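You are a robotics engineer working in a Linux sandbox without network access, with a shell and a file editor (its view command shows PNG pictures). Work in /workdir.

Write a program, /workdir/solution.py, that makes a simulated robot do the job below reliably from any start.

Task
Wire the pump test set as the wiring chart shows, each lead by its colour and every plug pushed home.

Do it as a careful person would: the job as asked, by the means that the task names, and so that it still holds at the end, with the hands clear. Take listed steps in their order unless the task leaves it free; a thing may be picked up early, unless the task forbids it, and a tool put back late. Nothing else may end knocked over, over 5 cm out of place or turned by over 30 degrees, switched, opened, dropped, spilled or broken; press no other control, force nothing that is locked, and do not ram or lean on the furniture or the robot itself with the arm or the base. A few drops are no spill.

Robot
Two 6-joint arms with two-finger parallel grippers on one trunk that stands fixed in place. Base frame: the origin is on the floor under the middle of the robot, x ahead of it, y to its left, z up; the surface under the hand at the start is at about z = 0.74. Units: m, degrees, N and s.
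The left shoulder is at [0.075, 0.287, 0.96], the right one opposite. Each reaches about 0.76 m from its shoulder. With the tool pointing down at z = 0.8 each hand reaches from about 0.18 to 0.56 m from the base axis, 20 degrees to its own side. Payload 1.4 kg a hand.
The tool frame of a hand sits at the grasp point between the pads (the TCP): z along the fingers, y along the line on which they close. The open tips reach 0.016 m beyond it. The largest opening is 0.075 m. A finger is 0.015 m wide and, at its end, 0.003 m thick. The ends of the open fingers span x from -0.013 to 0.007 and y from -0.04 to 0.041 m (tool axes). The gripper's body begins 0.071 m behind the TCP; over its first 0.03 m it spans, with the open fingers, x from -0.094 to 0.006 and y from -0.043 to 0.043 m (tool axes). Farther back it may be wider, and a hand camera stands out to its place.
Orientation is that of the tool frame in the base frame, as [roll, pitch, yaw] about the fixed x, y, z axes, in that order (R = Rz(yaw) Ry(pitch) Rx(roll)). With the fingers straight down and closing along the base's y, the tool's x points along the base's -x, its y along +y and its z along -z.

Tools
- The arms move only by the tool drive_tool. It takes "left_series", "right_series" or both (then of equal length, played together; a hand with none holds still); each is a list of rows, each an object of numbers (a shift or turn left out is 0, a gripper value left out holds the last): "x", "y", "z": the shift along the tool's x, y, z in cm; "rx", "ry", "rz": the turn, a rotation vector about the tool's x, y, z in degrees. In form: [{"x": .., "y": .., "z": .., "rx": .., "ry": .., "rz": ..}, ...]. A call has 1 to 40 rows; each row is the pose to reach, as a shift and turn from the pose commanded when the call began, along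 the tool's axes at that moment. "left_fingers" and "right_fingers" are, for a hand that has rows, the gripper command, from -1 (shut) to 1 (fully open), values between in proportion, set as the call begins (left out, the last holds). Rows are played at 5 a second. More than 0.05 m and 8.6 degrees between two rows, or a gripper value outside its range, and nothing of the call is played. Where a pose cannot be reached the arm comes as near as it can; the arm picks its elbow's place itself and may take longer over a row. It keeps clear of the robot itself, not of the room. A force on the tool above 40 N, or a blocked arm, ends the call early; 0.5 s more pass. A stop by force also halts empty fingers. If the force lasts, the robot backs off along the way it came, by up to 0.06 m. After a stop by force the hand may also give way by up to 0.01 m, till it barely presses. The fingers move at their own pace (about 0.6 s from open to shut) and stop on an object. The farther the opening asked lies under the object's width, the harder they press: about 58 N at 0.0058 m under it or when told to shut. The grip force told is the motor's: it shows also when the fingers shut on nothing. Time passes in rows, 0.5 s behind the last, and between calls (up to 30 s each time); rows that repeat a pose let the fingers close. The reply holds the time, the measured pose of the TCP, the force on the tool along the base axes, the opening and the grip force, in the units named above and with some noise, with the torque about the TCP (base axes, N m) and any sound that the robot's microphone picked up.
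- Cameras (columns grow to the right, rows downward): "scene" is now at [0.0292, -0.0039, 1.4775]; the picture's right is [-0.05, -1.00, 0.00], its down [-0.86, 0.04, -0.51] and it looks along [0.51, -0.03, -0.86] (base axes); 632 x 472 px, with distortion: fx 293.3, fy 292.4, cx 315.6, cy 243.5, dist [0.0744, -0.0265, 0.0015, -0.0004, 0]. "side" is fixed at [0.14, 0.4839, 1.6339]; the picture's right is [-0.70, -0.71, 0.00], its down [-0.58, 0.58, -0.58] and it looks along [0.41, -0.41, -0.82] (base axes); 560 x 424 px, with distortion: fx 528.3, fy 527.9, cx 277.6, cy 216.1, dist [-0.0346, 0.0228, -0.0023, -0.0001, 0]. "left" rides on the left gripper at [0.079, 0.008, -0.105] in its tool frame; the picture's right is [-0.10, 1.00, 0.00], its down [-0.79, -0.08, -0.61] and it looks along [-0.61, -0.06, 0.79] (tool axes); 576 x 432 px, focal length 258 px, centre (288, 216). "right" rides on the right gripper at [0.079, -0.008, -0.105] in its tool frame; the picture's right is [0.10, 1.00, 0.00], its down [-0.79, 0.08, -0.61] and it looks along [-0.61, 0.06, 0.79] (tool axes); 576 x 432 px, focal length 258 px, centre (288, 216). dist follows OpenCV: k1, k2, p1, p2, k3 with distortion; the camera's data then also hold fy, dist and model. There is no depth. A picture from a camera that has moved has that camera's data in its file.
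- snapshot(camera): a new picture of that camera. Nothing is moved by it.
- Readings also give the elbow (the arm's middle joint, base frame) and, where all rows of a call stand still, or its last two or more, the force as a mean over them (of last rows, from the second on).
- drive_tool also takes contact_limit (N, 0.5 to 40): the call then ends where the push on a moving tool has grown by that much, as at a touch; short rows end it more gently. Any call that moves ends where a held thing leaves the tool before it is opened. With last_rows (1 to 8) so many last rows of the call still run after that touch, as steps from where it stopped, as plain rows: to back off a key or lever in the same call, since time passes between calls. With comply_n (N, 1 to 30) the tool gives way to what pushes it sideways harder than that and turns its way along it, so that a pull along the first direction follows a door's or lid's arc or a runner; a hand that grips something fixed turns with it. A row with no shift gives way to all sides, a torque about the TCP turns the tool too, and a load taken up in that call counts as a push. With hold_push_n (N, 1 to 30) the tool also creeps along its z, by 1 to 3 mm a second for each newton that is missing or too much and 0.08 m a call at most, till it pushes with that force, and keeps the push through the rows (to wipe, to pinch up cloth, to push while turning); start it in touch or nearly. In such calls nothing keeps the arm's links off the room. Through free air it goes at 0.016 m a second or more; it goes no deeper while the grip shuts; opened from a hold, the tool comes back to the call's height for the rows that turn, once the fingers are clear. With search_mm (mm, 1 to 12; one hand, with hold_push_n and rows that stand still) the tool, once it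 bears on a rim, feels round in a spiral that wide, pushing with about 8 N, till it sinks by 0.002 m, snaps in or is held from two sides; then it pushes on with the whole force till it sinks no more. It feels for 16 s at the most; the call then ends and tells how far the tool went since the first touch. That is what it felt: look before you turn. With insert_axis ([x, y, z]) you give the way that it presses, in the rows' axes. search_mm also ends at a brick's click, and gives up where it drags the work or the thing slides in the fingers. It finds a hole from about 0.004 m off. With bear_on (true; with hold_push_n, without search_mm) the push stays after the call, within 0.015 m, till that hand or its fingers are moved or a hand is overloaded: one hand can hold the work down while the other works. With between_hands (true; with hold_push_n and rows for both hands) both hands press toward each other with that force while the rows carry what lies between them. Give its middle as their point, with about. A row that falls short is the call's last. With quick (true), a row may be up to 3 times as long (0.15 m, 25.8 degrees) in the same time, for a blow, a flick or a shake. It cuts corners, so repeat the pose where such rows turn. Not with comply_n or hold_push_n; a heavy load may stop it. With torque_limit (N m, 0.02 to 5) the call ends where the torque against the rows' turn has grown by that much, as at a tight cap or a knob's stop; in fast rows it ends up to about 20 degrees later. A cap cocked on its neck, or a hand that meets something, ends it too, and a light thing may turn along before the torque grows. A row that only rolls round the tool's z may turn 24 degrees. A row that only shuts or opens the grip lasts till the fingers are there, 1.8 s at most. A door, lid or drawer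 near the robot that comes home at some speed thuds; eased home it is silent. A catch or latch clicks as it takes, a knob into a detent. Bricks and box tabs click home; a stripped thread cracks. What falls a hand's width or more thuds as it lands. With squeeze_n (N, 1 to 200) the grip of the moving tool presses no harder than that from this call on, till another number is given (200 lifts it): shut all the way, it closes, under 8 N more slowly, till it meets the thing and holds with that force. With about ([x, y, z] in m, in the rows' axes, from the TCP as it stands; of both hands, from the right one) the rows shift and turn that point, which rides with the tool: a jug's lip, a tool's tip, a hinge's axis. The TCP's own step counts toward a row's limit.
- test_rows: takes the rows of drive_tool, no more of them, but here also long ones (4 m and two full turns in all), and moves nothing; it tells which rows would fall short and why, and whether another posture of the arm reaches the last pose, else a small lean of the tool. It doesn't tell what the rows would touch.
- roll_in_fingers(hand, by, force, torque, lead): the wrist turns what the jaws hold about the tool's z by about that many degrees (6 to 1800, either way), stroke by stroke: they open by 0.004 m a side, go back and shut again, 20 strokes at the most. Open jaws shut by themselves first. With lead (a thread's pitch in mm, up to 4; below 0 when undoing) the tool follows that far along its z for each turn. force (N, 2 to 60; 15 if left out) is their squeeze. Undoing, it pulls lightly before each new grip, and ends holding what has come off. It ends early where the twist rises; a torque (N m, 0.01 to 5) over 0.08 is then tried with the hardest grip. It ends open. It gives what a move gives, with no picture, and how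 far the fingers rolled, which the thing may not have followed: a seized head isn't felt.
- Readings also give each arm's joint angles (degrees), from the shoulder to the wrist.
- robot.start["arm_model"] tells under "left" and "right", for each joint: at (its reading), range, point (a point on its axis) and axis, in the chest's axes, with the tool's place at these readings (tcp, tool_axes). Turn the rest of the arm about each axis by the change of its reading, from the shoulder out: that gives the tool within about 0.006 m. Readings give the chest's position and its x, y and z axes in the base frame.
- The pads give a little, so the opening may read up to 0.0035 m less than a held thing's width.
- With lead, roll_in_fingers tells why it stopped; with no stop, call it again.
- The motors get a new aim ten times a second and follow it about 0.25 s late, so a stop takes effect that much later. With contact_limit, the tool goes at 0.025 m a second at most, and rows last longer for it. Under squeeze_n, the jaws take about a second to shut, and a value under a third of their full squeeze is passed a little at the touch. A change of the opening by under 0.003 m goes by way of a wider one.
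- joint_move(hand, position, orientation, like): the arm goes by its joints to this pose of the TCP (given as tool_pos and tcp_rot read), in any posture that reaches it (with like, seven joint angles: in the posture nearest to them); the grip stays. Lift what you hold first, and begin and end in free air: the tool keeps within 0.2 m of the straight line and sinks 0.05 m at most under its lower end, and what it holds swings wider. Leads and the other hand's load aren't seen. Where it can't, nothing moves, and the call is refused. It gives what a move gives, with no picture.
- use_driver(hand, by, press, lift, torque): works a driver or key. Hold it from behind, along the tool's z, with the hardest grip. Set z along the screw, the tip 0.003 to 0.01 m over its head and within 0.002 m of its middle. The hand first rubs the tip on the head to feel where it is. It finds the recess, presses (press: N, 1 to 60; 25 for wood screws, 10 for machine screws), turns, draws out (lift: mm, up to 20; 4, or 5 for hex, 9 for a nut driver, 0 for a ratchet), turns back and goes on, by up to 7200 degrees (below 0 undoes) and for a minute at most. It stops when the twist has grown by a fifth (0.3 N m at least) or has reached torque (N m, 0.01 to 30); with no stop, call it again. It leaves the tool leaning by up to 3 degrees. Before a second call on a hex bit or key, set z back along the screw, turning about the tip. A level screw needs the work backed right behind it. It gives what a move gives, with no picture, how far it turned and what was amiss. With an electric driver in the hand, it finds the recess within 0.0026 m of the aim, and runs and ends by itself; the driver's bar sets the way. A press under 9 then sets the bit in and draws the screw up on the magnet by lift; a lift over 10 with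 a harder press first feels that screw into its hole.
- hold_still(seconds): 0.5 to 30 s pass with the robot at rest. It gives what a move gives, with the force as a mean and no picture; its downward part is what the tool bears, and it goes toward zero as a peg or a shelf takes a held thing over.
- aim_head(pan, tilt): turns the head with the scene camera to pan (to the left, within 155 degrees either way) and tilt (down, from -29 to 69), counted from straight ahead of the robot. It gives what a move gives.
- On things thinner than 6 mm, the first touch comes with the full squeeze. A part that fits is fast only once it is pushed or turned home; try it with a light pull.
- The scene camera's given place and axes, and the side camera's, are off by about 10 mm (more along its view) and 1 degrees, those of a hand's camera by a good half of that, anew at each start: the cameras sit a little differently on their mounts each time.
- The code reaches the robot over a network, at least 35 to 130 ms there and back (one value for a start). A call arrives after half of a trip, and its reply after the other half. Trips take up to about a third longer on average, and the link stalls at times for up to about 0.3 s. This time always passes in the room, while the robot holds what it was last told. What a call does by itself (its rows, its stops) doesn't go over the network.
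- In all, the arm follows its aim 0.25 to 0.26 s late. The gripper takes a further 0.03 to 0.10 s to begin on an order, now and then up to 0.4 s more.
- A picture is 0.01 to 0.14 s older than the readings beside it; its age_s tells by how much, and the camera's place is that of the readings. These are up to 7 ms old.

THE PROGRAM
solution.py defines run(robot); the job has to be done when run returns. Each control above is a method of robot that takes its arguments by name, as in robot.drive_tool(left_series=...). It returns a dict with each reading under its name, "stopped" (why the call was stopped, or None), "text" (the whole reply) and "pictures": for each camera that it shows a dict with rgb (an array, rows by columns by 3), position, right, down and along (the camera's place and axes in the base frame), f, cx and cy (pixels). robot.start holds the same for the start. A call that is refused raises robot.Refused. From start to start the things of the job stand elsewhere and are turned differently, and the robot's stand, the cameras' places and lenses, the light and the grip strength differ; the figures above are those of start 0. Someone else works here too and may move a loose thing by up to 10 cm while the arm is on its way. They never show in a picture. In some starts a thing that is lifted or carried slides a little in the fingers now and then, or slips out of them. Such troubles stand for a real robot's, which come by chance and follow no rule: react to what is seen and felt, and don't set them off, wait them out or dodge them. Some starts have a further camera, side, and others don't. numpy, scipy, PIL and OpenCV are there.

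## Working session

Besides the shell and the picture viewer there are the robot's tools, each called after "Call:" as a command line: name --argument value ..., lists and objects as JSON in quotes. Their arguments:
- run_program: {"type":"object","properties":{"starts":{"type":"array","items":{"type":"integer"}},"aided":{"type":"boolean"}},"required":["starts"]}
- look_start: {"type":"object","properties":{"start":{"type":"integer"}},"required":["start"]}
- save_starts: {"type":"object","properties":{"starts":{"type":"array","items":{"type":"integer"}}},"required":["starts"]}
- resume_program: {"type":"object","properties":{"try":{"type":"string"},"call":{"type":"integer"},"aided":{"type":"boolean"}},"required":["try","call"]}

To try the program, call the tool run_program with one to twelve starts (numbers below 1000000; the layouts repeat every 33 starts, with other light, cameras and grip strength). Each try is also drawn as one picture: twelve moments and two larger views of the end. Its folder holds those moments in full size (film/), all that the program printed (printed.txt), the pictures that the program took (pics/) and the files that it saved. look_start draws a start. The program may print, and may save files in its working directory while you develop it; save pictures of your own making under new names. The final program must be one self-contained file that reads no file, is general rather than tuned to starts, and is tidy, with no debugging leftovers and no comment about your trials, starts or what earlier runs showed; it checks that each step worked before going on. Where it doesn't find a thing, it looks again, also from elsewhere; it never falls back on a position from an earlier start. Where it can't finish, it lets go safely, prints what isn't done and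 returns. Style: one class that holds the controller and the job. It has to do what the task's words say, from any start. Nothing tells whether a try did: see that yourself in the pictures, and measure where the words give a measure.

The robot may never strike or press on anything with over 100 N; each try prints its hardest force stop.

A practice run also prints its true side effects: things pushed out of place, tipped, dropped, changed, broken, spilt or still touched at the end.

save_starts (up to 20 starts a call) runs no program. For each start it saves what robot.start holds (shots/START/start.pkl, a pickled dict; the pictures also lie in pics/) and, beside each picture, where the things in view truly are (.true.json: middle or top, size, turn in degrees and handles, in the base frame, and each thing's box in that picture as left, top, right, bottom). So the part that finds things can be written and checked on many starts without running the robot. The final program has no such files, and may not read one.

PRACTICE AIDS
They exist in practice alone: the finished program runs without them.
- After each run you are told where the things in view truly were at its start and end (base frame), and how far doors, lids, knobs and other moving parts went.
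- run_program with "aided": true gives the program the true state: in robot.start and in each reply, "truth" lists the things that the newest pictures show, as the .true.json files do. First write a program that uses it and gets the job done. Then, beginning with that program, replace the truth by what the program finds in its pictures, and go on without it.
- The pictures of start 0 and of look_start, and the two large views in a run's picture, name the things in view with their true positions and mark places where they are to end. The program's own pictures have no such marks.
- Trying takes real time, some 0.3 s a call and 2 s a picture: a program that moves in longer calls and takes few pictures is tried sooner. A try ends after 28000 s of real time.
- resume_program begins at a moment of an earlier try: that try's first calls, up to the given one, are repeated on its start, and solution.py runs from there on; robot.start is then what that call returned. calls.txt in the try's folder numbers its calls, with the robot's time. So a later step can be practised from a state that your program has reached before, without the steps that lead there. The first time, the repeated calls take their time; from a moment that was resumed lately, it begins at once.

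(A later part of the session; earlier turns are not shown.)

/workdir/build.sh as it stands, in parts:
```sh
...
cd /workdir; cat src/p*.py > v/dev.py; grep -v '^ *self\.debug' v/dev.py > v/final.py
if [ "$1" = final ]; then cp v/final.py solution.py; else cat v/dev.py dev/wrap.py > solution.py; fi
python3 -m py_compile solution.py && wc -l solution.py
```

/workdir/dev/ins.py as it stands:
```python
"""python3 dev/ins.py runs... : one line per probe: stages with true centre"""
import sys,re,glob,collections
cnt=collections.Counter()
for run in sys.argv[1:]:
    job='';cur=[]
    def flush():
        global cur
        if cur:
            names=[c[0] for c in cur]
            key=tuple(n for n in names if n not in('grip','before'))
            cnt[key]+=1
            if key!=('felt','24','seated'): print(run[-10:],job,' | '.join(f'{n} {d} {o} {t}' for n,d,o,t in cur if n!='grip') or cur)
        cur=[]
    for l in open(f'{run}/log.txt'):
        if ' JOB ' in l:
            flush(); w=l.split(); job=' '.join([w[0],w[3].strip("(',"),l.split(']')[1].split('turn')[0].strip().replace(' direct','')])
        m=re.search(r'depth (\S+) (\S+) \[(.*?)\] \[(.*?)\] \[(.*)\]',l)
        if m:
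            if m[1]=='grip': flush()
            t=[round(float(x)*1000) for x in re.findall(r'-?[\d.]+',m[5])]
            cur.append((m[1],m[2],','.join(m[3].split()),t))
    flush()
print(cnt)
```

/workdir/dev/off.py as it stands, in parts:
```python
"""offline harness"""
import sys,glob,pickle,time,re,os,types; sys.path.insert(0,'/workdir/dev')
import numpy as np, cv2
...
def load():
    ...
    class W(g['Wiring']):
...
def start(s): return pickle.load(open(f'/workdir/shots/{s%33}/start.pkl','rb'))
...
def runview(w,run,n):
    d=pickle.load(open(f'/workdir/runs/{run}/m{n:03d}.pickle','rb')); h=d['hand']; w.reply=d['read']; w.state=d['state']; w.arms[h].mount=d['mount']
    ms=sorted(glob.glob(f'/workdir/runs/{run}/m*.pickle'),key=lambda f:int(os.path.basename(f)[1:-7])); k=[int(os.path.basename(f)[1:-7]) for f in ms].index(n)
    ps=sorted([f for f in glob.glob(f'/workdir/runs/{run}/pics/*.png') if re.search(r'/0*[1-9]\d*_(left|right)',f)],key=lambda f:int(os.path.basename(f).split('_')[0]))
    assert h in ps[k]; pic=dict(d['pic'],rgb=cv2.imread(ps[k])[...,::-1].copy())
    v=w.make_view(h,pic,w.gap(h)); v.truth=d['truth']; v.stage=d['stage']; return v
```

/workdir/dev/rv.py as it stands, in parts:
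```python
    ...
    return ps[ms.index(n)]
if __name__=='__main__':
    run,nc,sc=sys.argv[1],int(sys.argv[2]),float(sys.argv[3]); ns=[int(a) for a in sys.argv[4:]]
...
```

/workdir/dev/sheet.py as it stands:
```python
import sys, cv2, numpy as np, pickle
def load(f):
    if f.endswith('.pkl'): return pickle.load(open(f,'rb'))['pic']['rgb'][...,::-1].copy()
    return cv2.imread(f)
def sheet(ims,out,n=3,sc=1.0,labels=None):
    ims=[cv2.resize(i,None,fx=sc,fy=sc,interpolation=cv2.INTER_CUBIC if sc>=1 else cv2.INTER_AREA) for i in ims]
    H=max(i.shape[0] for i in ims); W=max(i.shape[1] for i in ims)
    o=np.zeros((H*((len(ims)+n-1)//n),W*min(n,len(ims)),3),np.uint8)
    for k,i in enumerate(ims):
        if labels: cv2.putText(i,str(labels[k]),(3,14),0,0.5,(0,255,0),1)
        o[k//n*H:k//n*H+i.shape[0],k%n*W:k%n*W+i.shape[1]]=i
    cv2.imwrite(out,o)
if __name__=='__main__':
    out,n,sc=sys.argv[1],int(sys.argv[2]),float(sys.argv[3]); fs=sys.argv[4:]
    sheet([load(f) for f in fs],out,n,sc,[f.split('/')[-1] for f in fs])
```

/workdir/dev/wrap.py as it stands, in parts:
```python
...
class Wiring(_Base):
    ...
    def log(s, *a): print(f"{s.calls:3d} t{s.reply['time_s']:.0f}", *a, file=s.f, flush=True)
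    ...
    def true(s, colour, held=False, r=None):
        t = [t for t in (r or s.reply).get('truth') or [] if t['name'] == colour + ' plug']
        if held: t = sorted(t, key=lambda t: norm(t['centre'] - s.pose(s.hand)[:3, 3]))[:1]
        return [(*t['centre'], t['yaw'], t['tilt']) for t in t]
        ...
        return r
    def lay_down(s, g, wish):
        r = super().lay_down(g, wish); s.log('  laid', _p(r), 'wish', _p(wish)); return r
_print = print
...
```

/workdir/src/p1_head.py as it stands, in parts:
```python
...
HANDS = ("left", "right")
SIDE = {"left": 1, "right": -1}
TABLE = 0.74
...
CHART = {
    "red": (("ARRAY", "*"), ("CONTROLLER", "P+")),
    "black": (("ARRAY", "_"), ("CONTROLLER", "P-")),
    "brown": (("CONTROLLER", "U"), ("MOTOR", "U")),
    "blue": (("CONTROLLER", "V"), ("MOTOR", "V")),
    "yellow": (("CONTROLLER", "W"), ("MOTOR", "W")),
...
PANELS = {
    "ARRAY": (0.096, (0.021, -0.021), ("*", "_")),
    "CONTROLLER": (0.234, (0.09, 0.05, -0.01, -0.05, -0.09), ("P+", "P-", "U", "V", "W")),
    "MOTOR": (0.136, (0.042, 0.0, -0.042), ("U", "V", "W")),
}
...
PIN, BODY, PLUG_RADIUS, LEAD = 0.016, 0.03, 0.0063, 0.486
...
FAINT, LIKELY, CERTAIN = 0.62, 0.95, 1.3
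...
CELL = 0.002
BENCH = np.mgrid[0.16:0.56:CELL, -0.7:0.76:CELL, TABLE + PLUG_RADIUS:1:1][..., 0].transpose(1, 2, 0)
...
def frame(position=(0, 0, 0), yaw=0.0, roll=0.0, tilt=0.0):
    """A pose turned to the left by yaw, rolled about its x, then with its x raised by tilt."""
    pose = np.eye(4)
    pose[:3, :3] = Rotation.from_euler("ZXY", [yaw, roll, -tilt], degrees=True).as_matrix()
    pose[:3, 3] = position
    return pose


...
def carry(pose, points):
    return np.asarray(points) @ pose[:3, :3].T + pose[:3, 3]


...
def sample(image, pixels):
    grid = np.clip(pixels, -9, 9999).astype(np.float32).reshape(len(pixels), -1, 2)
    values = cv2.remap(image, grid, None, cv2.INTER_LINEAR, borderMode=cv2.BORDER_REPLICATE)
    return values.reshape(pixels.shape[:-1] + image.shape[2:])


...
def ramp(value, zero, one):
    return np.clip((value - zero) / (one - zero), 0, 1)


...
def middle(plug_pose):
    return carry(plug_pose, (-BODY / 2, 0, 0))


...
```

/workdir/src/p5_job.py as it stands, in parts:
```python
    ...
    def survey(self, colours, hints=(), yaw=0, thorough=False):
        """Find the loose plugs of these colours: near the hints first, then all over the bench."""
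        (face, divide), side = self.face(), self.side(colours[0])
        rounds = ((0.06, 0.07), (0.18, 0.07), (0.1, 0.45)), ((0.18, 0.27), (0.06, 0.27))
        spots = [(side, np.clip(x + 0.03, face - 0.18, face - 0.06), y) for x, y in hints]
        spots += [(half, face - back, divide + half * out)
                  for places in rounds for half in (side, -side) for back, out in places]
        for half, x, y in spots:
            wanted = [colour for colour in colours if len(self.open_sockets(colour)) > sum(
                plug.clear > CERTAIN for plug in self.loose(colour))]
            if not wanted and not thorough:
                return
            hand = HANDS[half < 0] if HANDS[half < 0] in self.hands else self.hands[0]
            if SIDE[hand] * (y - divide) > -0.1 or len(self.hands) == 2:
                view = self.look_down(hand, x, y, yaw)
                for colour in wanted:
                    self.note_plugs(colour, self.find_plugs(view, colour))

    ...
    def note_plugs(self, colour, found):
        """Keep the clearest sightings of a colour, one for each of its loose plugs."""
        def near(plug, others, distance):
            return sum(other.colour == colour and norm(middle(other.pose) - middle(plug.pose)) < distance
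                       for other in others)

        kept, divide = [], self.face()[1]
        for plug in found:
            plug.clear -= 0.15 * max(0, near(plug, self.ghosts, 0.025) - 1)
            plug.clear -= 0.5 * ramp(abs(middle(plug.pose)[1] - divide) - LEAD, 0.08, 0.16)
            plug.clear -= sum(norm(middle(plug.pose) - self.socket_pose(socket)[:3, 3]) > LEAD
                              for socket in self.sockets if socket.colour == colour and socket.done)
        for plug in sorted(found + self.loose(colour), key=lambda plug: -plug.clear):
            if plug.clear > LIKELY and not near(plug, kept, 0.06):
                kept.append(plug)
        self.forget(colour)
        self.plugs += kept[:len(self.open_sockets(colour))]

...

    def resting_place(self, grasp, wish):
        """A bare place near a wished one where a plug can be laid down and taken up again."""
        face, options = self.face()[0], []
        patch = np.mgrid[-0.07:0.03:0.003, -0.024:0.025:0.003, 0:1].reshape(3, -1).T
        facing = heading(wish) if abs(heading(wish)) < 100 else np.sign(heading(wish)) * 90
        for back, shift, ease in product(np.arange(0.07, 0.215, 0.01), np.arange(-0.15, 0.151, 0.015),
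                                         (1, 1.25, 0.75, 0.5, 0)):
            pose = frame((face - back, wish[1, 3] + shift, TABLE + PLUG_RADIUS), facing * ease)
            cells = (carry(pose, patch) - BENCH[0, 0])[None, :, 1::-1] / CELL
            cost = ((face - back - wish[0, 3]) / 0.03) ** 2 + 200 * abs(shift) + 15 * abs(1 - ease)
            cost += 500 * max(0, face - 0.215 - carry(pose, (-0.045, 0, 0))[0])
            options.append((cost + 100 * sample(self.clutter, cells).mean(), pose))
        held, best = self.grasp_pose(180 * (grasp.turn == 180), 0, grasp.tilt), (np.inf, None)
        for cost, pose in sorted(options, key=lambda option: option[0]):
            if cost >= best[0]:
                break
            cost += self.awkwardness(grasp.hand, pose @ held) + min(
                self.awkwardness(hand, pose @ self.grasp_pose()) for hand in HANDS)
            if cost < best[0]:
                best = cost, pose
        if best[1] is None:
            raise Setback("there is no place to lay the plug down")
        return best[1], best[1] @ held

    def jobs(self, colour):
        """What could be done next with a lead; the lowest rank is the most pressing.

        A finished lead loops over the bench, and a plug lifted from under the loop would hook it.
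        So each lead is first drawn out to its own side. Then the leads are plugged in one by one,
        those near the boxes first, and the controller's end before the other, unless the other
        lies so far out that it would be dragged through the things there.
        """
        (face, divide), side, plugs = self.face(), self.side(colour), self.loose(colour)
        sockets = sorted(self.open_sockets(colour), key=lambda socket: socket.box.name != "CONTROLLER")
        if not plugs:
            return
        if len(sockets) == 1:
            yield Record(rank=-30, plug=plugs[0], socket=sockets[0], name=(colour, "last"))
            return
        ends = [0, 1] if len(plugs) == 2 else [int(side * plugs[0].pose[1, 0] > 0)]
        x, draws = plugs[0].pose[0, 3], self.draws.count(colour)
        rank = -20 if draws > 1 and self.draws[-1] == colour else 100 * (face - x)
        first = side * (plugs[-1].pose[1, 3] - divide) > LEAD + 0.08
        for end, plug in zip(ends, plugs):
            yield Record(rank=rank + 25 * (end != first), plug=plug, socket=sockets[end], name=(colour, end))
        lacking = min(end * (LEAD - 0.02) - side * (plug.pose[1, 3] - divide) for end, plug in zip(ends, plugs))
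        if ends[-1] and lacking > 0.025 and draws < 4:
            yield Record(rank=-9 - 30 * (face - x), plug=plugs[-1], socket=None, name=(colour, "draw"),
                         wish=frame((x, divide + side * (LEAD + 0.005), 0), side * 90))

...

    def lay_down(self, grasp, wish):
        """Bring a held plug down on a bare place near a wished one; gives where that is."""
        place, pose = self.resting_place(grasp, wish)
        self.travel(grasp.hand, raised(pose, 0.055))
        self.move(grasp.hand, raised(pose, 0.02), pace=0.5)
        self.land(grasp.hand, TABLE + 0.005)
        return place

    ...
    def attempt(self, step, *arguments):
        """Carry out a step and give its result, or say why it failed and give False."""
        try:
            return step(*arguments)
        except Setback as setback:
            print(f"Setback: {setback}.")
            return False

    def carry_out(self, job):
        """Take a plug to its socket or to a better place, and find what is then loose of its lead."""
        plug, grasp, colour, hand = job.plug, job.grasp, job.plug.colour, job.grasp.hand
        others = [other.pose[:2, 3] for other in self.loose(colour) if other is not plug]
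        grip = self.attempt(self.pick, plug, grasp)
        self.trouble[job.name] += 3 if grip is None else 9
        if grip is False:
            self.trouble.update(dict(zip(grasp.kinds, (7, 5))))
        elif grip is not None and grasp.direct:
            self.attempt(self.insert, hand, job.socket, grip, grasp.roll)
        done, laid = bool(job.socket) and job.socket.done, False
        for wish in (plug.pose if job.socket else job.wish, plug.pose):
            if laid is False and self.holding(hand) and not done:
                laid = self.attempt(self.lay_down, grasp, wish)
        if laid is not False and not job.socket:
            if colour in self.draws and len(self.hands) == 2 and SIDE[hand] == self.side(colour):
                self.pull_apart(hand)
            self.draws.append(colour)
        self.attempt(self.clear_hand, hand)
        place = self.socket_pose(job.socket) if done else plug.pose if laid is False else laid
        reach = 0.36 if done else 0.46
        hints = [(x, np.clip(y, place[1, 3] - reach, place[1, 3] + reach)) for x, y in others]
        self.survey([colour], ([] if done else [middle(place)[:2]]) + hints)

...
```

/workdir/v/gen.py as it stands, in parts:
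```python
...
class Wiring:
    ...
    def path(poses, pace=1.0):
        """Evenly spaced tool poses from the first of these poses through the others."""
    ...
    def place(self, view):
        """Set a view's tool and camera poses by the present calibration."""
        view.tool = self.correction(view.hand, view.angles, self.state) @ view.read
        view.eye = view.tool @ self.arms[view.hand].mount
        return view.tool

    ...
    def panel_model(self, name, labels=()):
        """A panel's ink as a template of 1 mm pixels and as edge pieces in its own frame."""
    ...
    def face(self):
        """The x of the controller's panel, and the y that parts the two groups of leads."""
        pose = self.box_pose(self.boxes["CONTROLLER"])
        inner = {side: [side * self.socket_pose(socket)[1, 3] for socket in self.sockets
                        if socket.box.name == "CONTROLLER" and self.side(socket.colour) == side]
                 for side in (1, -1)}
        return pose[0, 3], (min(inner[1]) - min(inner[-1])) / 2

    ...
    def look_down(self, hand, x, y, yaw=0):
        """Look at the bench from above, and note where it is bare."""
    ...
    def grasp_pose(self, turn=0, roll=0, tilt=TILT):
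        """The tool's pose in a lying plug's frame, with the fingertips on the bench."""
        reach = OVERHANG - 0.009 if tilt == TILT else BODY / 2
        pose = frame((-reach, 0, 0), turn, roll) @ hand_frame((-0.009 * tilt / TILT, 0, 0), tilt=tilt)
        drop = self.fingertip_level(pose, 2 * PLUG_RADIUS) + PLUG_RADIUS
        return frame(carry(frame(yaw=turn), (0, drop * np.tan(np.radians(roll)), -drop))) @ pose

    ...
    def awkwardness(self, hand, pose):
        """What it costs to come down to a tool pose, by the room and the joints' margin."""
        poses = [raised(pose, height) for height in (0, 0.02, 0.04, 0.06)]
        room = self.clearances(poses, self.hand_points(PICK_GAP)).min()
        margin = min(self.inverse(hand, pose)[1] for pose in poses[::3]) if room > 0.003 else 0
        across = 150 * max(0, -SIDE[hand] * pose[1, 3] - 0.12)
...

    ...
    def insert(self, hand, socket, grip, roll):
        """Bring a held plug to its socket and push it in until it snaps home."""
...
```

View /workdir/v/a.png

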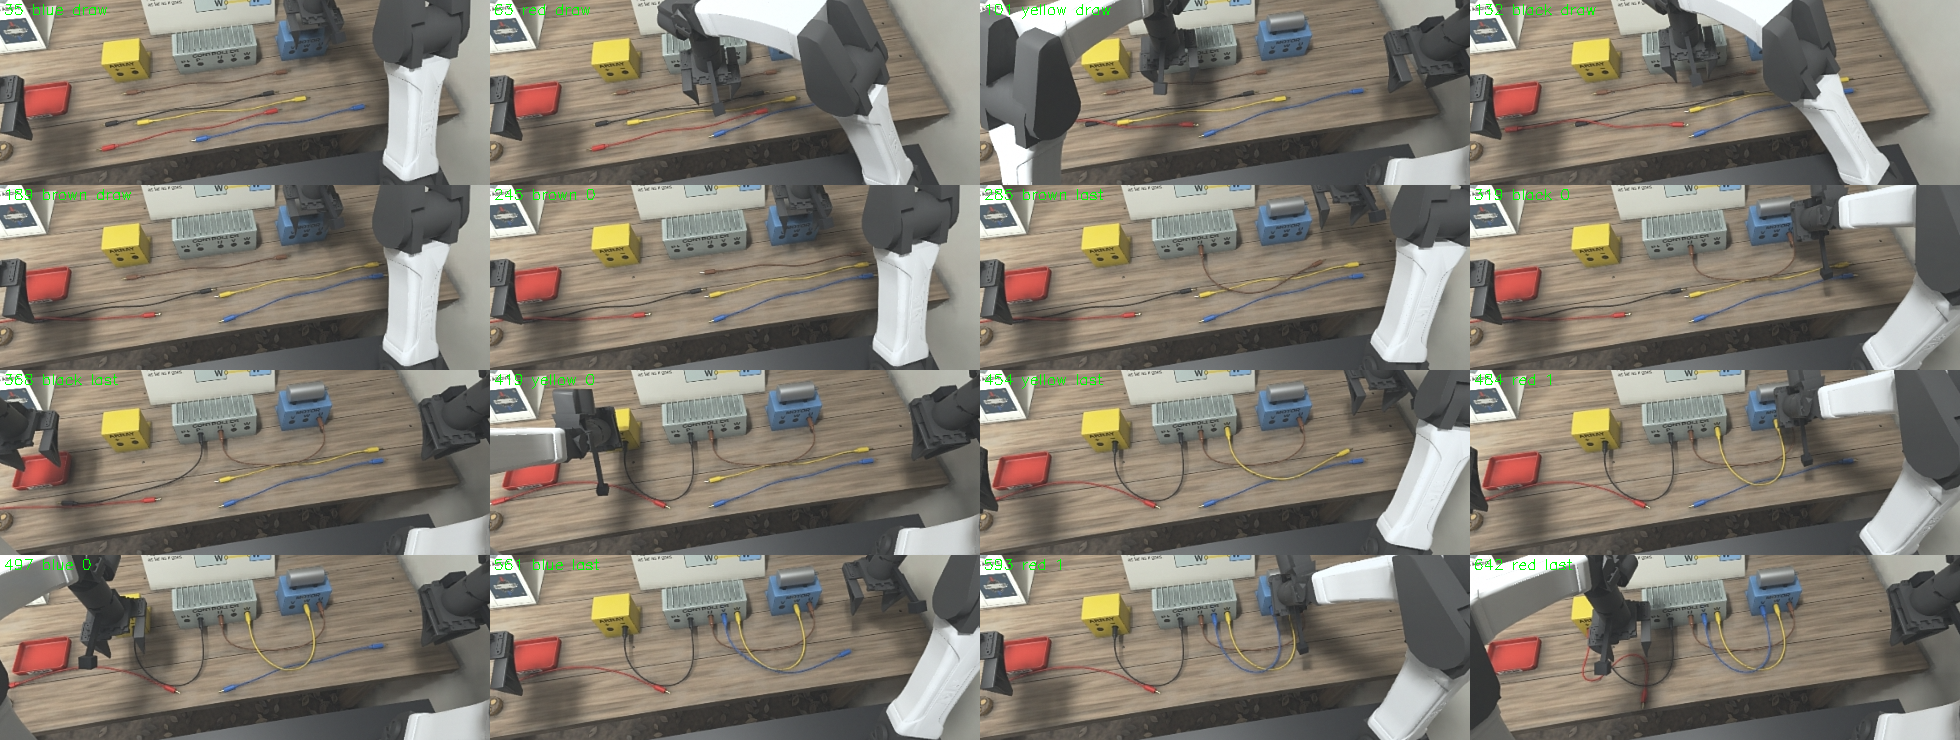

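```bash
cd /workdir && cat > dev/drag.py <<'EOF'
"""which jobs moved other leads' plugs"""
import sys,glob,pickle,os,re,numpy as np
from scipy.optimize import linear_sum_assignment as lsa
def cross(a,b):
    f=lambda p,q,r:np.sign((q-p)[0]*(r-p)[1]-(q-p)[1]*(r-p)[0])
    return f(a[0],a[1],b[0])!=f(a[0],a[1],b[1]) and f(b[0],b[1],a[0])!=f(b[0],b[1],a[1])
tot=0
for run in sys.argv[1:]:
    jobs=[(int(l.split()[0]),*[w.strip("(',)") for w in l.split()[3:5]]) for l in open(f'{run}/log.txt') if ' JOB ' in l]
    last={}; first={}; ev=[]
    for f in sorted(glob.glob(f'{run}/m*.pickle'),key=lambda f:int(os.path.basename(f)[1:-7])):
        n=int(os.path.basename(f)[1:-7]); m=pickle.load(open(f,'rb'))
        for col in ('red','black','brown','blue','yellow'):
            t=[x for x in m['truth'] or [] if x['name']==col+' patch lead']
            if not t: continue
            c=np.array(t[0]['centre'][:2])
            P=[np.array(x['centre'][:2]) for x in m['truth'] if x['name']==col+' plug']
            if len(P)==2 and col not in first and n<jobs[0][0]: first[col]=P
            if col in last:
                n0,c0=last[col]; js=[j for k,j in enumerate(jobs) if j[0]<n and (k+1==len(jobs) or jobs[k+1][0]>n0)]
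                if np.linalg.norm(c-c0)>.05 and not any(j[1]==col for j in js): ev.append((col,((c-c0)*100).round().astype(int).tolist(),js))
            last[col]=n,c
    print(run[5:],len(jobs),'jobs; crossed at start:',[a[:3]+'/'+b[:3] for a in first for b in first if a<b and cross(first[a],first[b])])
    for col,d,js in ev: print('    ',col,d,'by',' '.join(f'{j[0]}:{j[1]}.{j[2]}' for j in js[-3:])); tot+=1
print(tot)
EOF
python3 dev/drag.py runs/033_* runs/031_start2* runs/029_*
```

```text
033_start28 16 jobs; crossed at start: []
033_start29 19 jobs; crossed at start: []
     blue [-1, 13] by 76:red.draw
     red [-1, -10] by 243:blue.draw
033_start30 20 jobs; crossed at start: []
     yellow [-1, 8] by 130:black.draw
     black [0, -8] by 211:yellow.draw
033_start31 15 jobs; crossed at start: ['bla/bro', 'blu/yel']
     blue [-2, 5] by 101:red.draw
     black [0, -9] by 170:brown.draw
033_start32 15 jobs; crossed at start: []
033_start36 20 jobs; crossed at start: ['red/yel', 'bla/red', 'bro/red', 'bro/yel']
     brown [0, 6] by 187:red.draw
     black [-2, 5] by 396:red.draw
033_start39 19 jobs; crossed at start: ['bro/red', 'blu/red', 'blu/bro']
     brown [-2, 10] by 123:red.draw
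     blue [-1, 12] by 123:red.draw
     red [0, -9] by 245:brown.draw
     blue [-5, -6] by 245:brown.draw
033_start44 18 jobs; crossed at start: []
     black [1, -8] by 161:brown.draw
     brown [-1, 8] by 207:black.draw
033_start48 16 jobs; crossed at start: []
     red [0, 16] by 132:black.draw
     red [4, -8] by 368:black.last
033_start49 18 jobs; crossed at start: ['bla/bro', 'bro/yel']
     black [2, -19] by 170:brown.draw
     brown [-1, 18] by 220:black.draw
033_start50 15 jobs; crossed at start: []
033_start52 23 jobs; crossed at start: []
     blue [5, -13] by 94:yellow.draw
     black [1, -21] by 180:brown.draw
     brown [-2, 20] by 236:black.draw
     blue [1, 11] by 615:yellow.last
031_start20 18 jobs; crossed at start: ['bla/bro']
     brown [-1, 10] by 190:black.draw
031_start21 18 jobs; crossed at start: []
     blue [1, 20] by 66:red.draw
     red [-2, -20] by 226:blue.draw
031_start22 23 jobs; crossed at start: []
     blue [2, -13] by 97:yellow.draw
     blue [1, 11] by 432:yellow.last
031_start23 15 jobs; crossed at start: []
031_start24 18 jobs; crossed at start: ['bla/bro']
     brown [-1, 12] by 164:black.draw
     black [0, -10] by 220:brown.draw
031_start25 17 jobs; crossed at start: ['bro/yel']
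     yellow [-5, -25] by 155:brown.draw
031_start26 22 jobs; crossed at start: ['bla/yel']
     blue [1, 12] by 66:red.draw
     black [-1, -12] by 193:yellow.draw
     red [0, -9] by 239:blue.draw
     yellow [0, 9] by 274:black.draw
     black [0, -9] by 338:yellow.draw
     blue [0, 8] by 386:red.draw
031_start27 17 jobs; crossed at start: ['red/yel']
     yellow [1, 8] by 107:red.draw
029_start10 21 jobs; crossed at start: ['bla/bro']
     blue [-1, 20] by 140:red.draw
     brown [-1, 9] by 177:black.draw
     red [-1, -20] by 231:blue.draw
     black [0, -10] by 297:brown.draw
029_start11 27 jobs; crossed at start: []
     black [1, -8] by 151:brown.draw
     brown [-1, 8] by 204:black.draw
029_start12 16 jobs; crossed at start: ['red/yel']
     red [0, -13] by 94:yellow.draw
     blue [7, -20] by 94:yellow.draw
029_start13 16 jobs; crossed at start: []
029_start14 15 jobs; crossed at start: []
029_start15 18 jobs; crossed at start: []
     red [-2, 18] by 133:black.draw
029_start8 16 jobs; crossed at start: []
029_start9 16 jobs; crossed at start: ['bla/bro']
     brown [-1, 8] by 164:black.draw
47
```

```bash
cd /workdir && cat > dev/rest.py <<'EOF'
import sys; sys.path.insert(0,'/workdir/dev')
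from off import *
g=load(); globals().update({k:v for k,v in g.items() if not k.startswith('__')})
def setup(run,upto):
    w=W(start(int(run.split('start')[1])))
    ns=sorted(int(os.path.basename(f)[1:-7]) for f in glob.glob(f'/workdir/runs/{run}/m*.pickle'))
    for name,l in (('ARRAY',['*','_']),('CONTROLLER',['P+','P-','U','V','W']),('MOTOR',['V','W','U'])): w.boxes[name]=w.panel_model(name,l)
    for colour, ends in CHART.items():
        for name, label in ends:
            box = w.boxes[name]; w.sockets.append(Record(colour=colour, box=box, label=label, done=False, out=0,y=PANELS[name][1][box.labels.index(label)]))
    w.learn_panel=lambda *a:None
    for n in ns[4:]:
        if n>upto: break
        v=runview(w,run,n)
        if v.stage=='survey':
            w.look_from=lambda *a:v; w.look_down(v.hand,0,0)
    return w
if __name__=='__main__':
    ims=[]
    for run,n in (('033_start48',35),('033_start52',40),('031_start22',40)):
        w=setup(run,n); face,div=w.face(); print(run,face,div)
        for hand in HANDS:
            s=SIDE[hand]
            for back in np.arange(.07,.215,.02):
                pose=frame((face-back,div+s*.491,TABLE+PLUG_RADIUS),s*90)
                patch = np.mgrid[-0.07:0.03:0.003, -0.024:0.025:0.003, 0:1].reshape(3, -1).T
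                cells = (carry(pose, patch) - BENCH[0, 0])[None, :, 1::-1] / CELL
                print(hand,round(face-back,3),'clutter',round(100*sample(w.clutter,cells).mean(),1),'awk',[round(w.awkwardness(hand,pose@w.grasp_pose(0,0,t)),1) for t in (37,10)])
        ims.append(cv2.cvtColor((w.clutter[::-1,::-1]*255).astype('u1'),cv2.COLOR_GRAY2BGR))
    sheet(ims,'/workdir/v/a.png',1,1.5,['']*3)
EOF
python3 dev/rest.py
```

```text
033_start48 0.4990050049800049 0.0381725332300237
left 0.429 clutter 99.5 awk [0, 0]
left 0.409 clutter 62.8 awk [0, 0]
left 0.389 clutter 24.0 awk [0, 0]
left 0.369 clutter 0.0 awk [0, 0]
left 0.349 clutter 0.7 awk [0, 0]
left 0.329 clutter 16.8 awk [0, 0]
left 0.309 clutter 31.3 awk [0, 0]
left 0.289 clutter 36.3 awk [0, 0]
right 0.429 clutter 0.0 awk [0, 0]
right 0.409 clutter 0.0 awk [0, 0]
right 0.389 clutter 0.0 awk [0, 0]
right 0.369 clutter 0.0 awk [0, 0]
right 0.349 clutter 0.0 awk [0, 0]
right 0.329 clutter 15.8 awk [0, 0]
right 0.309 clutter 31.8 awk [0, 0]
right 0.289 clutter 41.1 awk [0, 0]
033_start52 0.5037678785974713 -0.02494871450713672
left 0.434 clutter 73.1 awk [0, 0]
left 0.414 clutter 34.3 awk [0, 0]
left 0.394 clutter 0.0 awk [0, 0]
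left 0.374 clutter 0.0 awk [0, 0]
left 0.354 clutter 0.0 awk [0, 0]
left 0.334 clutter 12.3 awk [0, 0]
left 0.314 clutter 30.1 awk [0, 0]
left 0.294 clutter 45.1 awk [0, 0]
right 0.434 clutter 0.0 awk [0, 0]
right 0.414 clutter 0.0 awk [0, 0]
right 0.394 clutter 0.0 awk [0, 0]
right 0.374 clutter 0.0 awk [0, 0]
right 0.354 clutter 0.0 awk [0, 0]
right 0.334 clutter 10.1 awk [0, 0]
right 0.314 clutter 27.8 awk [0, 0]
right 0.294 clutter 43.7 awk [0, 0]
031_start22 0.44763451028439644 0.02045870727125463
left 0.378 clutter 57.7 awk [0, 0]
left 0.358 clutter 17.9 awk [0, 0]
left 0.338 clutter 0.0 awk [0, 0]
left 0.318 clutter 0.0 awk [0, 0]
left 0.298 clutter 0.0 awk [0, 0]
left 0.278 clutter 0.6 awk [0, 0]
left 0.258 clutter 20.0 awk [0, 0]
left 0.238 clutter 38.2 awk [0, 0]
right 0.378 clutter 0.0 awk [0, 0]
right 0.358 clutter 0.0 awk [0, 0]
right 0.338 clutter 0.3 awk [0, 0]
right 0.318 clutter 0.2 awk [0, 0]
right 0.298 clutter 0.4 awk [0, 0]
right 0.278 clutter 17.3 awk [0, 0]
right 0.258 clutter 40.8 awk [0, 0]
right 0.238 clutter 59.5 awk [0, 0]
```

View /workdir/v/a.png

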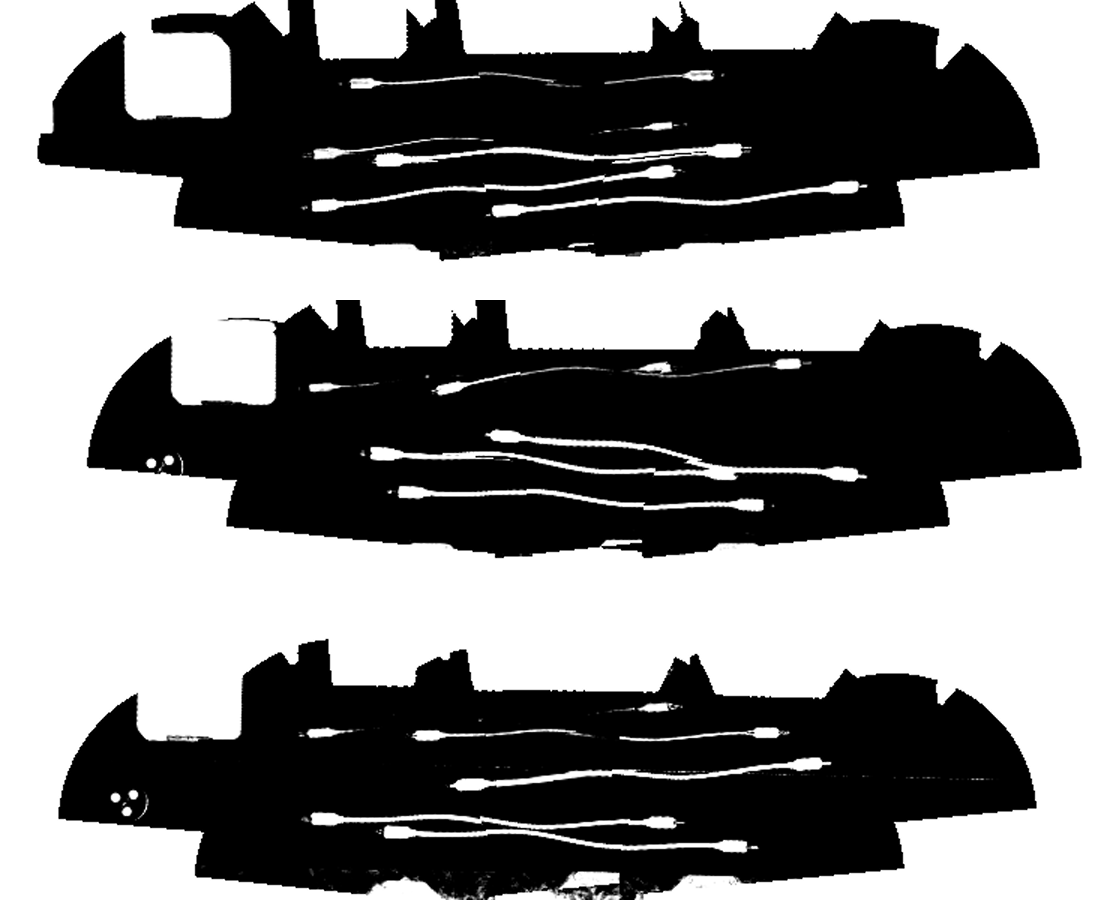

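```bash
cd /workdir && grep -E 'JOB|>>|survey|laid|HOLD|RELE' runs/033_start31/log.txt | cut -c1-200 | head -24; python3 dev/ins.py runs/033_start31 | grep -E ' (308|419) '; python3 dev/ins.py runs/033_* | grep -E "grip"; python3 - <<'EOF'
import glob,pickle,os
last=None
for f in sorted(glob.glob('/workdir/runs/033_start36/m*.pickle'),key=lambda f:int(os.path.basename(f)[1:-7])):
    for t in pickle.load(open(f,'rb'))['truth'] or []:
        if 'diaph' in t['name'] and (t['centre'],t['yaw'])!=last: last=(t['centre'],t['yaw']); print(os.path.basename(f),last,t.get('size'))
EOF
grep -E 'JOB|laid' runs/033_start36/log.txt | cut -c1-150 | sed -n 1,22p
```

```text
 34 t76 survey 24 black[460 195 y84]1.64 black[461 -285 y-89]1.44 brown[488 113 y68]1.45 brown[384 -353 y-100]1.44 red[400 249 y82]1.67 red[343 -227 y-91]1.44 yellow[312 129 y94]1.63 yellow[337 -352 y
 35 t76 JOB ('blue', 'draw') [399.7 -489.4 743.8 y-75.2 p-0.0] right lay turn=0 tilt=37 lean=0 roll=0 cost=0
 56 t100   laid [341.3 -574.5 746.3 y-90.0 p-0.0] wish [287.9 -574.5 0.0 y-90.0 p-0.0]
 63 t112 survey 5 blue[349 -578 y-91]1.59 blue[306 -103 y109]1.56
 64 t112 JOB ('yellow', 'draw') [336.9 -351.9 745.6 y-85.6 p-0.0] right lay turn=0 tilt=37 lean=0 roll=0 cost=0
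 93 t143   laid [311.3 -574.7 746.3 y-90.0 p-0.0] wish [311.7 -574.7 0.0 y-90.0 p-0.0]
100 t155 survey 5 yellow[329 -95 y82]1.59 yellow[318 -578 y-90]1.51
101 t155 JOB ('red', 'draw') [400.4 248.8 747.2 y81.6 p0.0] left lay turn=0 tilt=37 lean=0 roll=0 cost=1
123 t183   laid [341.3 407.1 746.3 y90.0 p0.0] wish [343.4 407.1 0.0 y90.0 p0.0]
130 t196 survey 5 red[346 408 y90]1.65 red[303 -70 y-99]1.59
131 t196 JOB ('black', 'draw') [460.4 194.9 744.2 y84.1 p0.0] left lay turn=-15 tilt=37 lean=0 roll=0 cost=4
162 t228   laid [401.6 406.8 746.3 y90.0 p0.0] wish [461.4 406.8 0.0 y90.0 p0.0]
169 t240 survey 5 black[405 409 y91]1.54 black[450 -72 y-87]1.33
170 t240 JOB ('brown', 'draw') [383.5 -353.5 745.9 y-100.1 p-0.0] right lay turn=0 tilt=37 lean=0 roll=0 cost=3
205 t279   laid [431.7 -575.4 746.3 y-90.0 p-0.0] wish [488.5 -575.4 0.0 y-90.0 p-0.0]
212 t290 survey 5 brown[444 -87 y86]1.40 brown[442 -570 y-91]1.40
236 t346 survey 24 red[345 409 y91]1.57 red[305 -71 y-99]1.54 brown[444 -94 y86]1.53 brown[439 -570 y-95]1.37 blue[348 -528 y-86]1.59 blue[324 -50 y85]1.56 yellow[317 -577 y-92]1.62 yellow[331 -98 y83
237 t346 JOB ('brown', 0) [443.9 -93.7 745.0 y86.2 p0.0] CONT U right direct turn=0 tilt=37 lean=0 roll=0 cost=0
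307 t445 survey 3 brown[412 -441 y-61]1.50
308 t445 JOB ('brown', 'last') [412.1 -440.7 743.1 y-60.8 p-0.0] MOTO U right direct turn=0 tilt=37 lean=0 roll=0 cost=0
374 t531 JOB ('black', 0) [408.9 320.4 741.6 y90.4 p0.0] CONT P- left direct turn=0 tilt=37 lean=0 roll=0 cost=0
418 t597 survey 13 black[466 -242 y-52]1.41
419 t597 JOB ('black', 'last') [465.8 -241.7 742.1 y-51.7 p-0.0] ARRA _ right direct turn=0 tilt=37 lean=8 roll=10 cost=5
536 t733 JOB ('yellow', 0) [330.5 -98.0 745.9 y82.6 p0.0] CONT W right direct turn=0 tilt=37 lean=0 roll=0 cost=0
33_start31 308 brown MOTO U right before -7.1 -1.6,-2.5 [473, -403, 783, 93000] | felt 1.4 -1.5,-2.7 [481, -405, 785, 92000]
33_start31 308 brown MOTO U right before -5.8 -0.2,-2.2 [473, -404, 783, 91000] | felt 2.7 -0.5,-3.1 [481, -405, 784, 90000]
33_start31 308 brown MOTO U right before -5.3 0.6,-3.9 [474, -404, 782, 91000] | felt 1.5 -0.1,-7.7 [481, -405, 779, 90000]
33_start31 308 brown MOTO U right before -6.8 0.,1.1 [475, -403, 787, 94000] | felt -0.3 -0.3,-2.1 [481, -404, 785, 92000]
33_start31 308 brown MOTO U right before -6.6 2.3,-0.7 [470, -401, 786, 91000] | felt 15.6 -0.3,-1.4 [493, -402, 784, 92000] | 24 20.6 1.2 [498, -402, 786, 88000] | 20 20.5 1.3 [498, -402, 786, 88000]
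33_start31 419 black ARRA _ right before -5.6 0.7,-0.7 [481, 148, 785, 98000] | felt -2.4 0.5,-0.9 [481, 150, 786, 97000]
33_start31 419 black ARRA _ right before -5.9 0.3,-2.3 [477, 150, 786, 99000] | felt 1.0 0.6,-1.4 [481, 153, 789, 98000]
33_start31 419 black ARRA _ right before -5.8 0.4,-2.7 [477, 150, 786, 100000] | felt 0.4 -2.2,-7.6 [481, 150, 782, 99000]
33_start31 419 black ARRA _ right before -5.9 0.2,1.5 [476, 150, 790, 101000] | felt 2.0 0.9,-2.1 [481, 152, 786, 100000]
33_start31 419 black ARRA _ right before -7.4 0.6,-5.8 [473, 150, 781, 99000] | felt 2.4 2.3,-0.1 [481, 153, 788, 98000]
33_start31 419 black ARRA _ right before -5.1 -3.,-1.3 [476, 146, 787, 98000] | felt 1.4 -2.8,0.4 [481, 147, 789, 97000]
33_start31 419 black ARRA _ right before -5.8 -0.2,-5.3 [472, 150, 781, 95000] | felt 3.1 -0.4,-4.3 [481, 150, 784, 95000] | 24 12.4 -4.5 [492, 149, 783, 95000] | 27 18.3 -0.2 [498, 149, 785, 89000] | 20 18.4 -0.2 [498, 149, 785, 89000]
33_start28 279 brown MOTO U right [('grip', '16.8', '-6.4', [461, -402, 788, 91000])]
33_start30 372 yellow MOTO W right [('grip', '-17.0', '-1.4', [483, -258, 786, 112000])]
33_start30 418 yellow MOTO W right [('grip', '11.9', '-1.2', [461, -261, 787, 92000])]
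33_start36 250 yellow CONT W right [('grip', '12.3', '-5.6', [411, -130, 788, 92000])]
33_start36 349 red CONT P+ left [('grip', '16.9', '0.', [398, 51, 791, 89000])]
33_start52 491 brown MOTO U right [('grip', '14.8', '-4.', [461, -354, 786, 92000])]
m008.pickle ([0.29, 0.54, 0.749], -20.0) [0.052, 0.052, 0.018]
m417.pickle ([0.289, 0.544, 0.749], -14.0) [0.052, 0.052, 0.018]
 35 t75 JOB ('blue', 'draw') [244.4 -370.9 744.3 y-92.9 p-0.0] right lay turn=0 tilt=37 lean=0 roll=0 cost=0
 56 t98   laid [313.4 -513.5 746.3 y-90.0 p-0.0] wish [273.9 -513.5 0.0 y-90.0 p-0.0]
 64 t110 JOB ('black', 'draw') [386.0 248.8 744.8 y86.1 p0.0] left lay turn=-15 tilt=37 lean=0 roll=0 cost=4
 98 t147   laid [343.2 468.4 746.3 y90.0 p0.0] wish [342.2 468.4 0.0 y90.0 p0.0]
106 t159 JOB ('brown', 'draw') [395.5 -341.4 743.2 y-86.3 p-0.0] right lay turn=0 tilt=37 lean=0 roll=0 cost=0
149 t203   laid [393.4 -514.2 746.3 y-90.0 p-0.0] wish [398.0 -514.2 0.0 y-90.0 p-0.0]
159 t216 JOB ('yellow', 'draw') [354.2 -338.6 746.1 y-94.2 p-0.0] right lay turn=0 tilt=37 lean=0 roll=0 cost=0
179 t239   laid [363.7 -513.7 746.3 y-90.0 p-0.0] wish [456.6 -513.7 0.0 y-90.0 p-0.0]
187 t251 JOB ('red', 'draw') [294.4 198.9 744.3 y122.5 p0.0] left lay turn=180 tilt=10 lean=0 roll=0 cost=8
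219 t286   laid [343.6 408.4 746.3 y90.0 p0.0] wish [429.6 468.4 0.0 y90.0 p0.0]
250 t343 JOB ('yellow', 0) [427.2 -36.9 743.0 y70.3 p0.0] CONT W right direct turn=0 tilt=37 lean=-8 roll=0 cost=3
307 t407   laid [344.0 -27.5 746.3 y70.6 p0.0] wish [423.8 -27.5 748.9 y70.6 p0.0]
315 t420 JOB ('brown', 0) [387.5 -32.7 747.6 y-85.7 p-0.0] CONT U left direct turn=0 tilt=37 lean=0 roll=0 cost=0
349 t484 JOB ('red', 0) [386.6 -64.5 747.0 y-83.4 p-0.0] CONT P+ left direct turn=0 tilt=37 lean=0 roll=0 cost=0
388 t524   laid [303.9 -61.9 746.3 y-83.1 p-0.0] wish [387.0 -76.9 757.9 y-83.1 p0.0]
396 t537 JOB ('red', 'draw') [339.2 415.6 744.0 y90.3 p0.0] left lay turn=0 tilt=37 lean=0 roll=0 cost=0
415 t558   laid [314.0 467.1 746.3 y90.0 p0.0] wish [306.4 467.1 0.0 y90.0 p0.0]
430 t586 JOB ('red', 0) [302.2 -13.2 746.4 y-94.1 p-0.0] CONT P+ left direct turn=0 tilt=37 lean=0 roll=0 cost=0
470 t632 JOB ('red', 'last') [308.5 419.7 745.3 y91.9 p0.0] ARRA * left direct turn=0 tilt=37 lean=0 roll=0 cost=0
503 t671 JOB ('black', 0) [366.9 -9.0 744.3 y-91.1 p-0.0] CONT P- left direct turn=0 tilt=37 lean=8 roll=0 cost=3
506 t674 JOB ('brown', 0) [384.3 14.5 744.6 y83.9 p0.0] CONT U right direct turn=0 tilt=37 lean=0 roll=0 cost=0
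557 t735 JOB ('brown', 'last') [378.2 -399.8 745.1 y-64.0 p-0.0] MOTO U right direct turn=0 tilt=37 lean=0 roll=0 cost=0
```

```bash
cd /workdir && grep -E '^236' runs/033_start31/log.txt | cut -c170-; cat > dev/ghost.py <<'EOF'
"""noted plugs that are not near any true plug of that colour"""
import sys,glob,pickle,os,re,numpy as np
for run in sys.argv[1:]:
    ms={int(os.path.basename(f)[1:-7]):f for f in glob.glob(f'{run}/m*.pickle')}
    for l in open(f'{run}/log.txt'):
        w=l.split()
        if w[2]!='survey': continue
        n,k=int(w[0]),int(w[3]); T=[t for i in ms if n-k<=i<=n for t in pickle.load(open(ms[i],'rb'))['truth'] or []]
        st=pickle.load(open(ms[max(i for i in ms if i<=n)],'rb'))['state']
        for col,x,y,h,c in re.findall(r'(\w+)\[(-?\d+) (-?\d+) y(-?\d+)\]([\d.]+)',l):
            p=np.array([x,y],float)/1000-.015*np.array([np.cos(np.radians(float(h))),np.sin(np.radians(float(h)))])
            d=min([np.linalg.norm(p-t['centre'][:2]) for t in T if t['name']==col+' plug']+[9])
            if d>.035: print(run[5:],n,'GHOST',col,'back',round(st[15]*1000-float(x)),'y-c',round(float(y)-st[16]*1000),'h',h,c,round(d*1000))
            elif float(c)<1.3: print(run[5:],n,'weak',col,'back',round(st[15]*1000-float(x)),'y-c',round(float(y)-st[16]*1000),h,c)
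EOF
python3 dev/ghost.py runs/033_* runs/031_start2* runs/029_start{8,9,10,12,13,14}
```

```text
77 y-92]1.62 yellow[331 -98 y83]1.60 black[409 320 y90]1.56 black[429 369 y-94]1.10
033_start29 286 weak red back 166 y-c -64 -82 0.99
033_start31 236 GHOST black back 73 y-c 473 h -94 1.10 72
033_start36 249 weak brown back 76 y-c 10 -86 1.16
033_start39 175 weak red back 65 y-c 38 -75 1.26
033_start48 188 weak black back 151 y-c 510 85 1.15
033_start48 244 weak red back 141 y-c 673 87 1.27
033_start48 244 weak black back 152 y-c 511 86 1.12
033_start49 257 weak brown back 130 y-c 205 92 1.28
033_start52 235 weak yellow back 120 y-c -437 96 1.29
033_start52 281 weak blue back 120 y-c -602 -99 1.29
033_start52 281 weak yellow back 119 y-c -437 94 1.28
033_start52 344 weak yellow back 119 y-c -438 94 1.28
031_start20 34 weak black back 10 y-c -195 -69 1.23
031_start20 237 weak brown back 88 y-c 119 83 1.16
031_start24 257 weak black back 62 y-c -64 -71 1.03
031_start26 273 GHOST red back -18 y-c 450 h -94 1.12 168
031_start26 337 GHOST red back -28 y-c 451 h -93 1.11 177
031_start26 385 weak red back 182 y-c -55 -105 1.13
031_start26 385 weak black back 88 y-c -39 99 1.13
031_start26 428 weak red back 179 y-c 26 -99 1.12
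031_start26 488 weak red back 175 y-c 59 85 1.11
029_start10 230 weak brown back 73 y-c 107 82 1.26
029_start12 251 GHOST blue back 99 y-c -375 h -64 0.97 168
```

```bash
cd /workdir && python3 - <<'EOF'
p='src/p5_job.py'; s=open(p).read()
s=s.replace("rounds = ((0.06, 0.07), (0.18, 0.07), (0.1, 0.45)), ((0.18, 0.27), (0.06, 0.27))",
"rounds = ((0.06, 0.07), (0.18, 0.07), (0.18, 0.45)), ((0.07, 0.48), (0.06, 0.27), (0.18, 0.27))")
s=s.replace("if plug.clear > LIKELY and not near(plug, kept, 0.06):","if plug.clear > LIKELY and not near(plug, kept, 0.06 if plug.clear > CERTAIN else 0.25):")
s=s.replace("side * (LEAD + 0.005)","side * (LEAD - 0.005)")
s=s.replace('''    def resting_place(self, grasp, wish):
        """A bare place near a wished one where a plug can be laid down and taken up again."""
''','''    def covered(self, lead, place):
        """How many loose plugs a lead would sweep over if its last end were laid at a place."""
        def beside(end):
            along = (end - lead[0]) / norm(end - lead[0])
            return (spots - end) @ along, (spots - end) @ (-along[1], along[0])

        spots = np.reshape([middle(plug.pose)[:2] for plug in self.plugs], (-1, 2))
        (_, before), (ahead, after) = beside(lead[-1]), beside(place[:2, 3])
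        return ramp(np.sign(before) * after, 0.02, 0) @ ((-LEAD < ahead) & (ahead < 0))

    def resting_place(self, grasp, lead, wish):
        """A bare place near a wished one where a plug can be laid down and taken up again."""
''')
s=s.replace("options.append((cost + 100 * sample(self.clutter, cells).mean(), pose))",
"cost += 100 * sample(self.clutter, cells).mean() + 12 * self.covered(lead, pose)\n            options.append((cost, pose))")
s=s.replace('''    def lay_down(self, grasp, wish):''','''    def lay_down(self, grasp, lead, wish):''')
s=s.replace("self.resting_place(grasp, wish)","self.resting_place(grasp, lead, wish)")
s=s.replace('''        grip = self.attempt(self.pick, plug, grasp)
''','''        lead = [*(others or [carry(plug.pose, (-LEAD, 0, 0))[:2]]), plug.pose[:2, 3]]
        grip = self.attempt(self.pick, plug, grasp)
''')
s=s.replace("self.attempt(self.lay_down, grasp, wish)","self.attempt(self.lay_down, grasp, lead, wish)")
open(p,'w').write(s)
p='dev/wrap.py'; s=open(p).read()
s=s.replace("def lay_down(s, g, wish):\n        r = super().lay_down(g, wish)","def lay_down(s, g, lead, wish):\n        r = super().lay_down(g, lead, wish)")
open(p,'w').write(s)
EOF
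ls shots/3/pics; python3 -c "
import json;d=json.load(open('/workdir/shots/3/pics/000_scene.true.json'));print(type(d), str(d)[:900])"
```

```text
000_left.json
000_left.png
000_left.true.json
000_right.json
000_right.png
000_right.true.json
000_scene.json
000_scene.png
000_scene.true.json
000_side.json
000_side.png
000_side.true.json
<class 'dict'> {'time_s': 0.0, 'things': [{'name': 'blue patch lead', 'centre': [0.257, -0.13, 0.743], 'corners': [[0.246, -0.33, 0.746], [0.267, 0.07, 0.746], [0.267, 0.07, 0.746], [0.246, -0.33, 0.746]], 'top_z': 0.746, 'box': [266, 279, 428, 298]}, {'name': 'blue plug', 'centre': [0.269, 0.098, 0.746], 'size': [0.014, 0.014, 0.058], 'yaw': -3.0, 'tilt': 90, 'foot_top_z': [0.737, 0.756], 'box': [242, 295, 267, 301]}, {'name': 'blue plug', 'centre': [0.244, -0.358, 0.746], 'size': [0.014, 0.014, 0.058], 'yaw': -3.0, 'tilt': 90, 'foot_top_z': [0.737, 0.756], 'box': [428, 277, 451, 283]}, {'name': 'red patch lead', 'centre': [0.4, -0.008, 0.745], 'corners': [[0.435, -0.198, 0.746], [0.435, -0.198, 0.746], [0.309, 0.167, 0.746], [0.309, 0.167, 0.746]], 'top_z': 0.747, 'box': [225, 223, 358, 287]}, {'name': 'red plug', 'centre': [0.294, 0.191, 0.746], 'size': [0.014, 0.014, 0.058], 'yaw': 32.0, 'tilt': 90
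```

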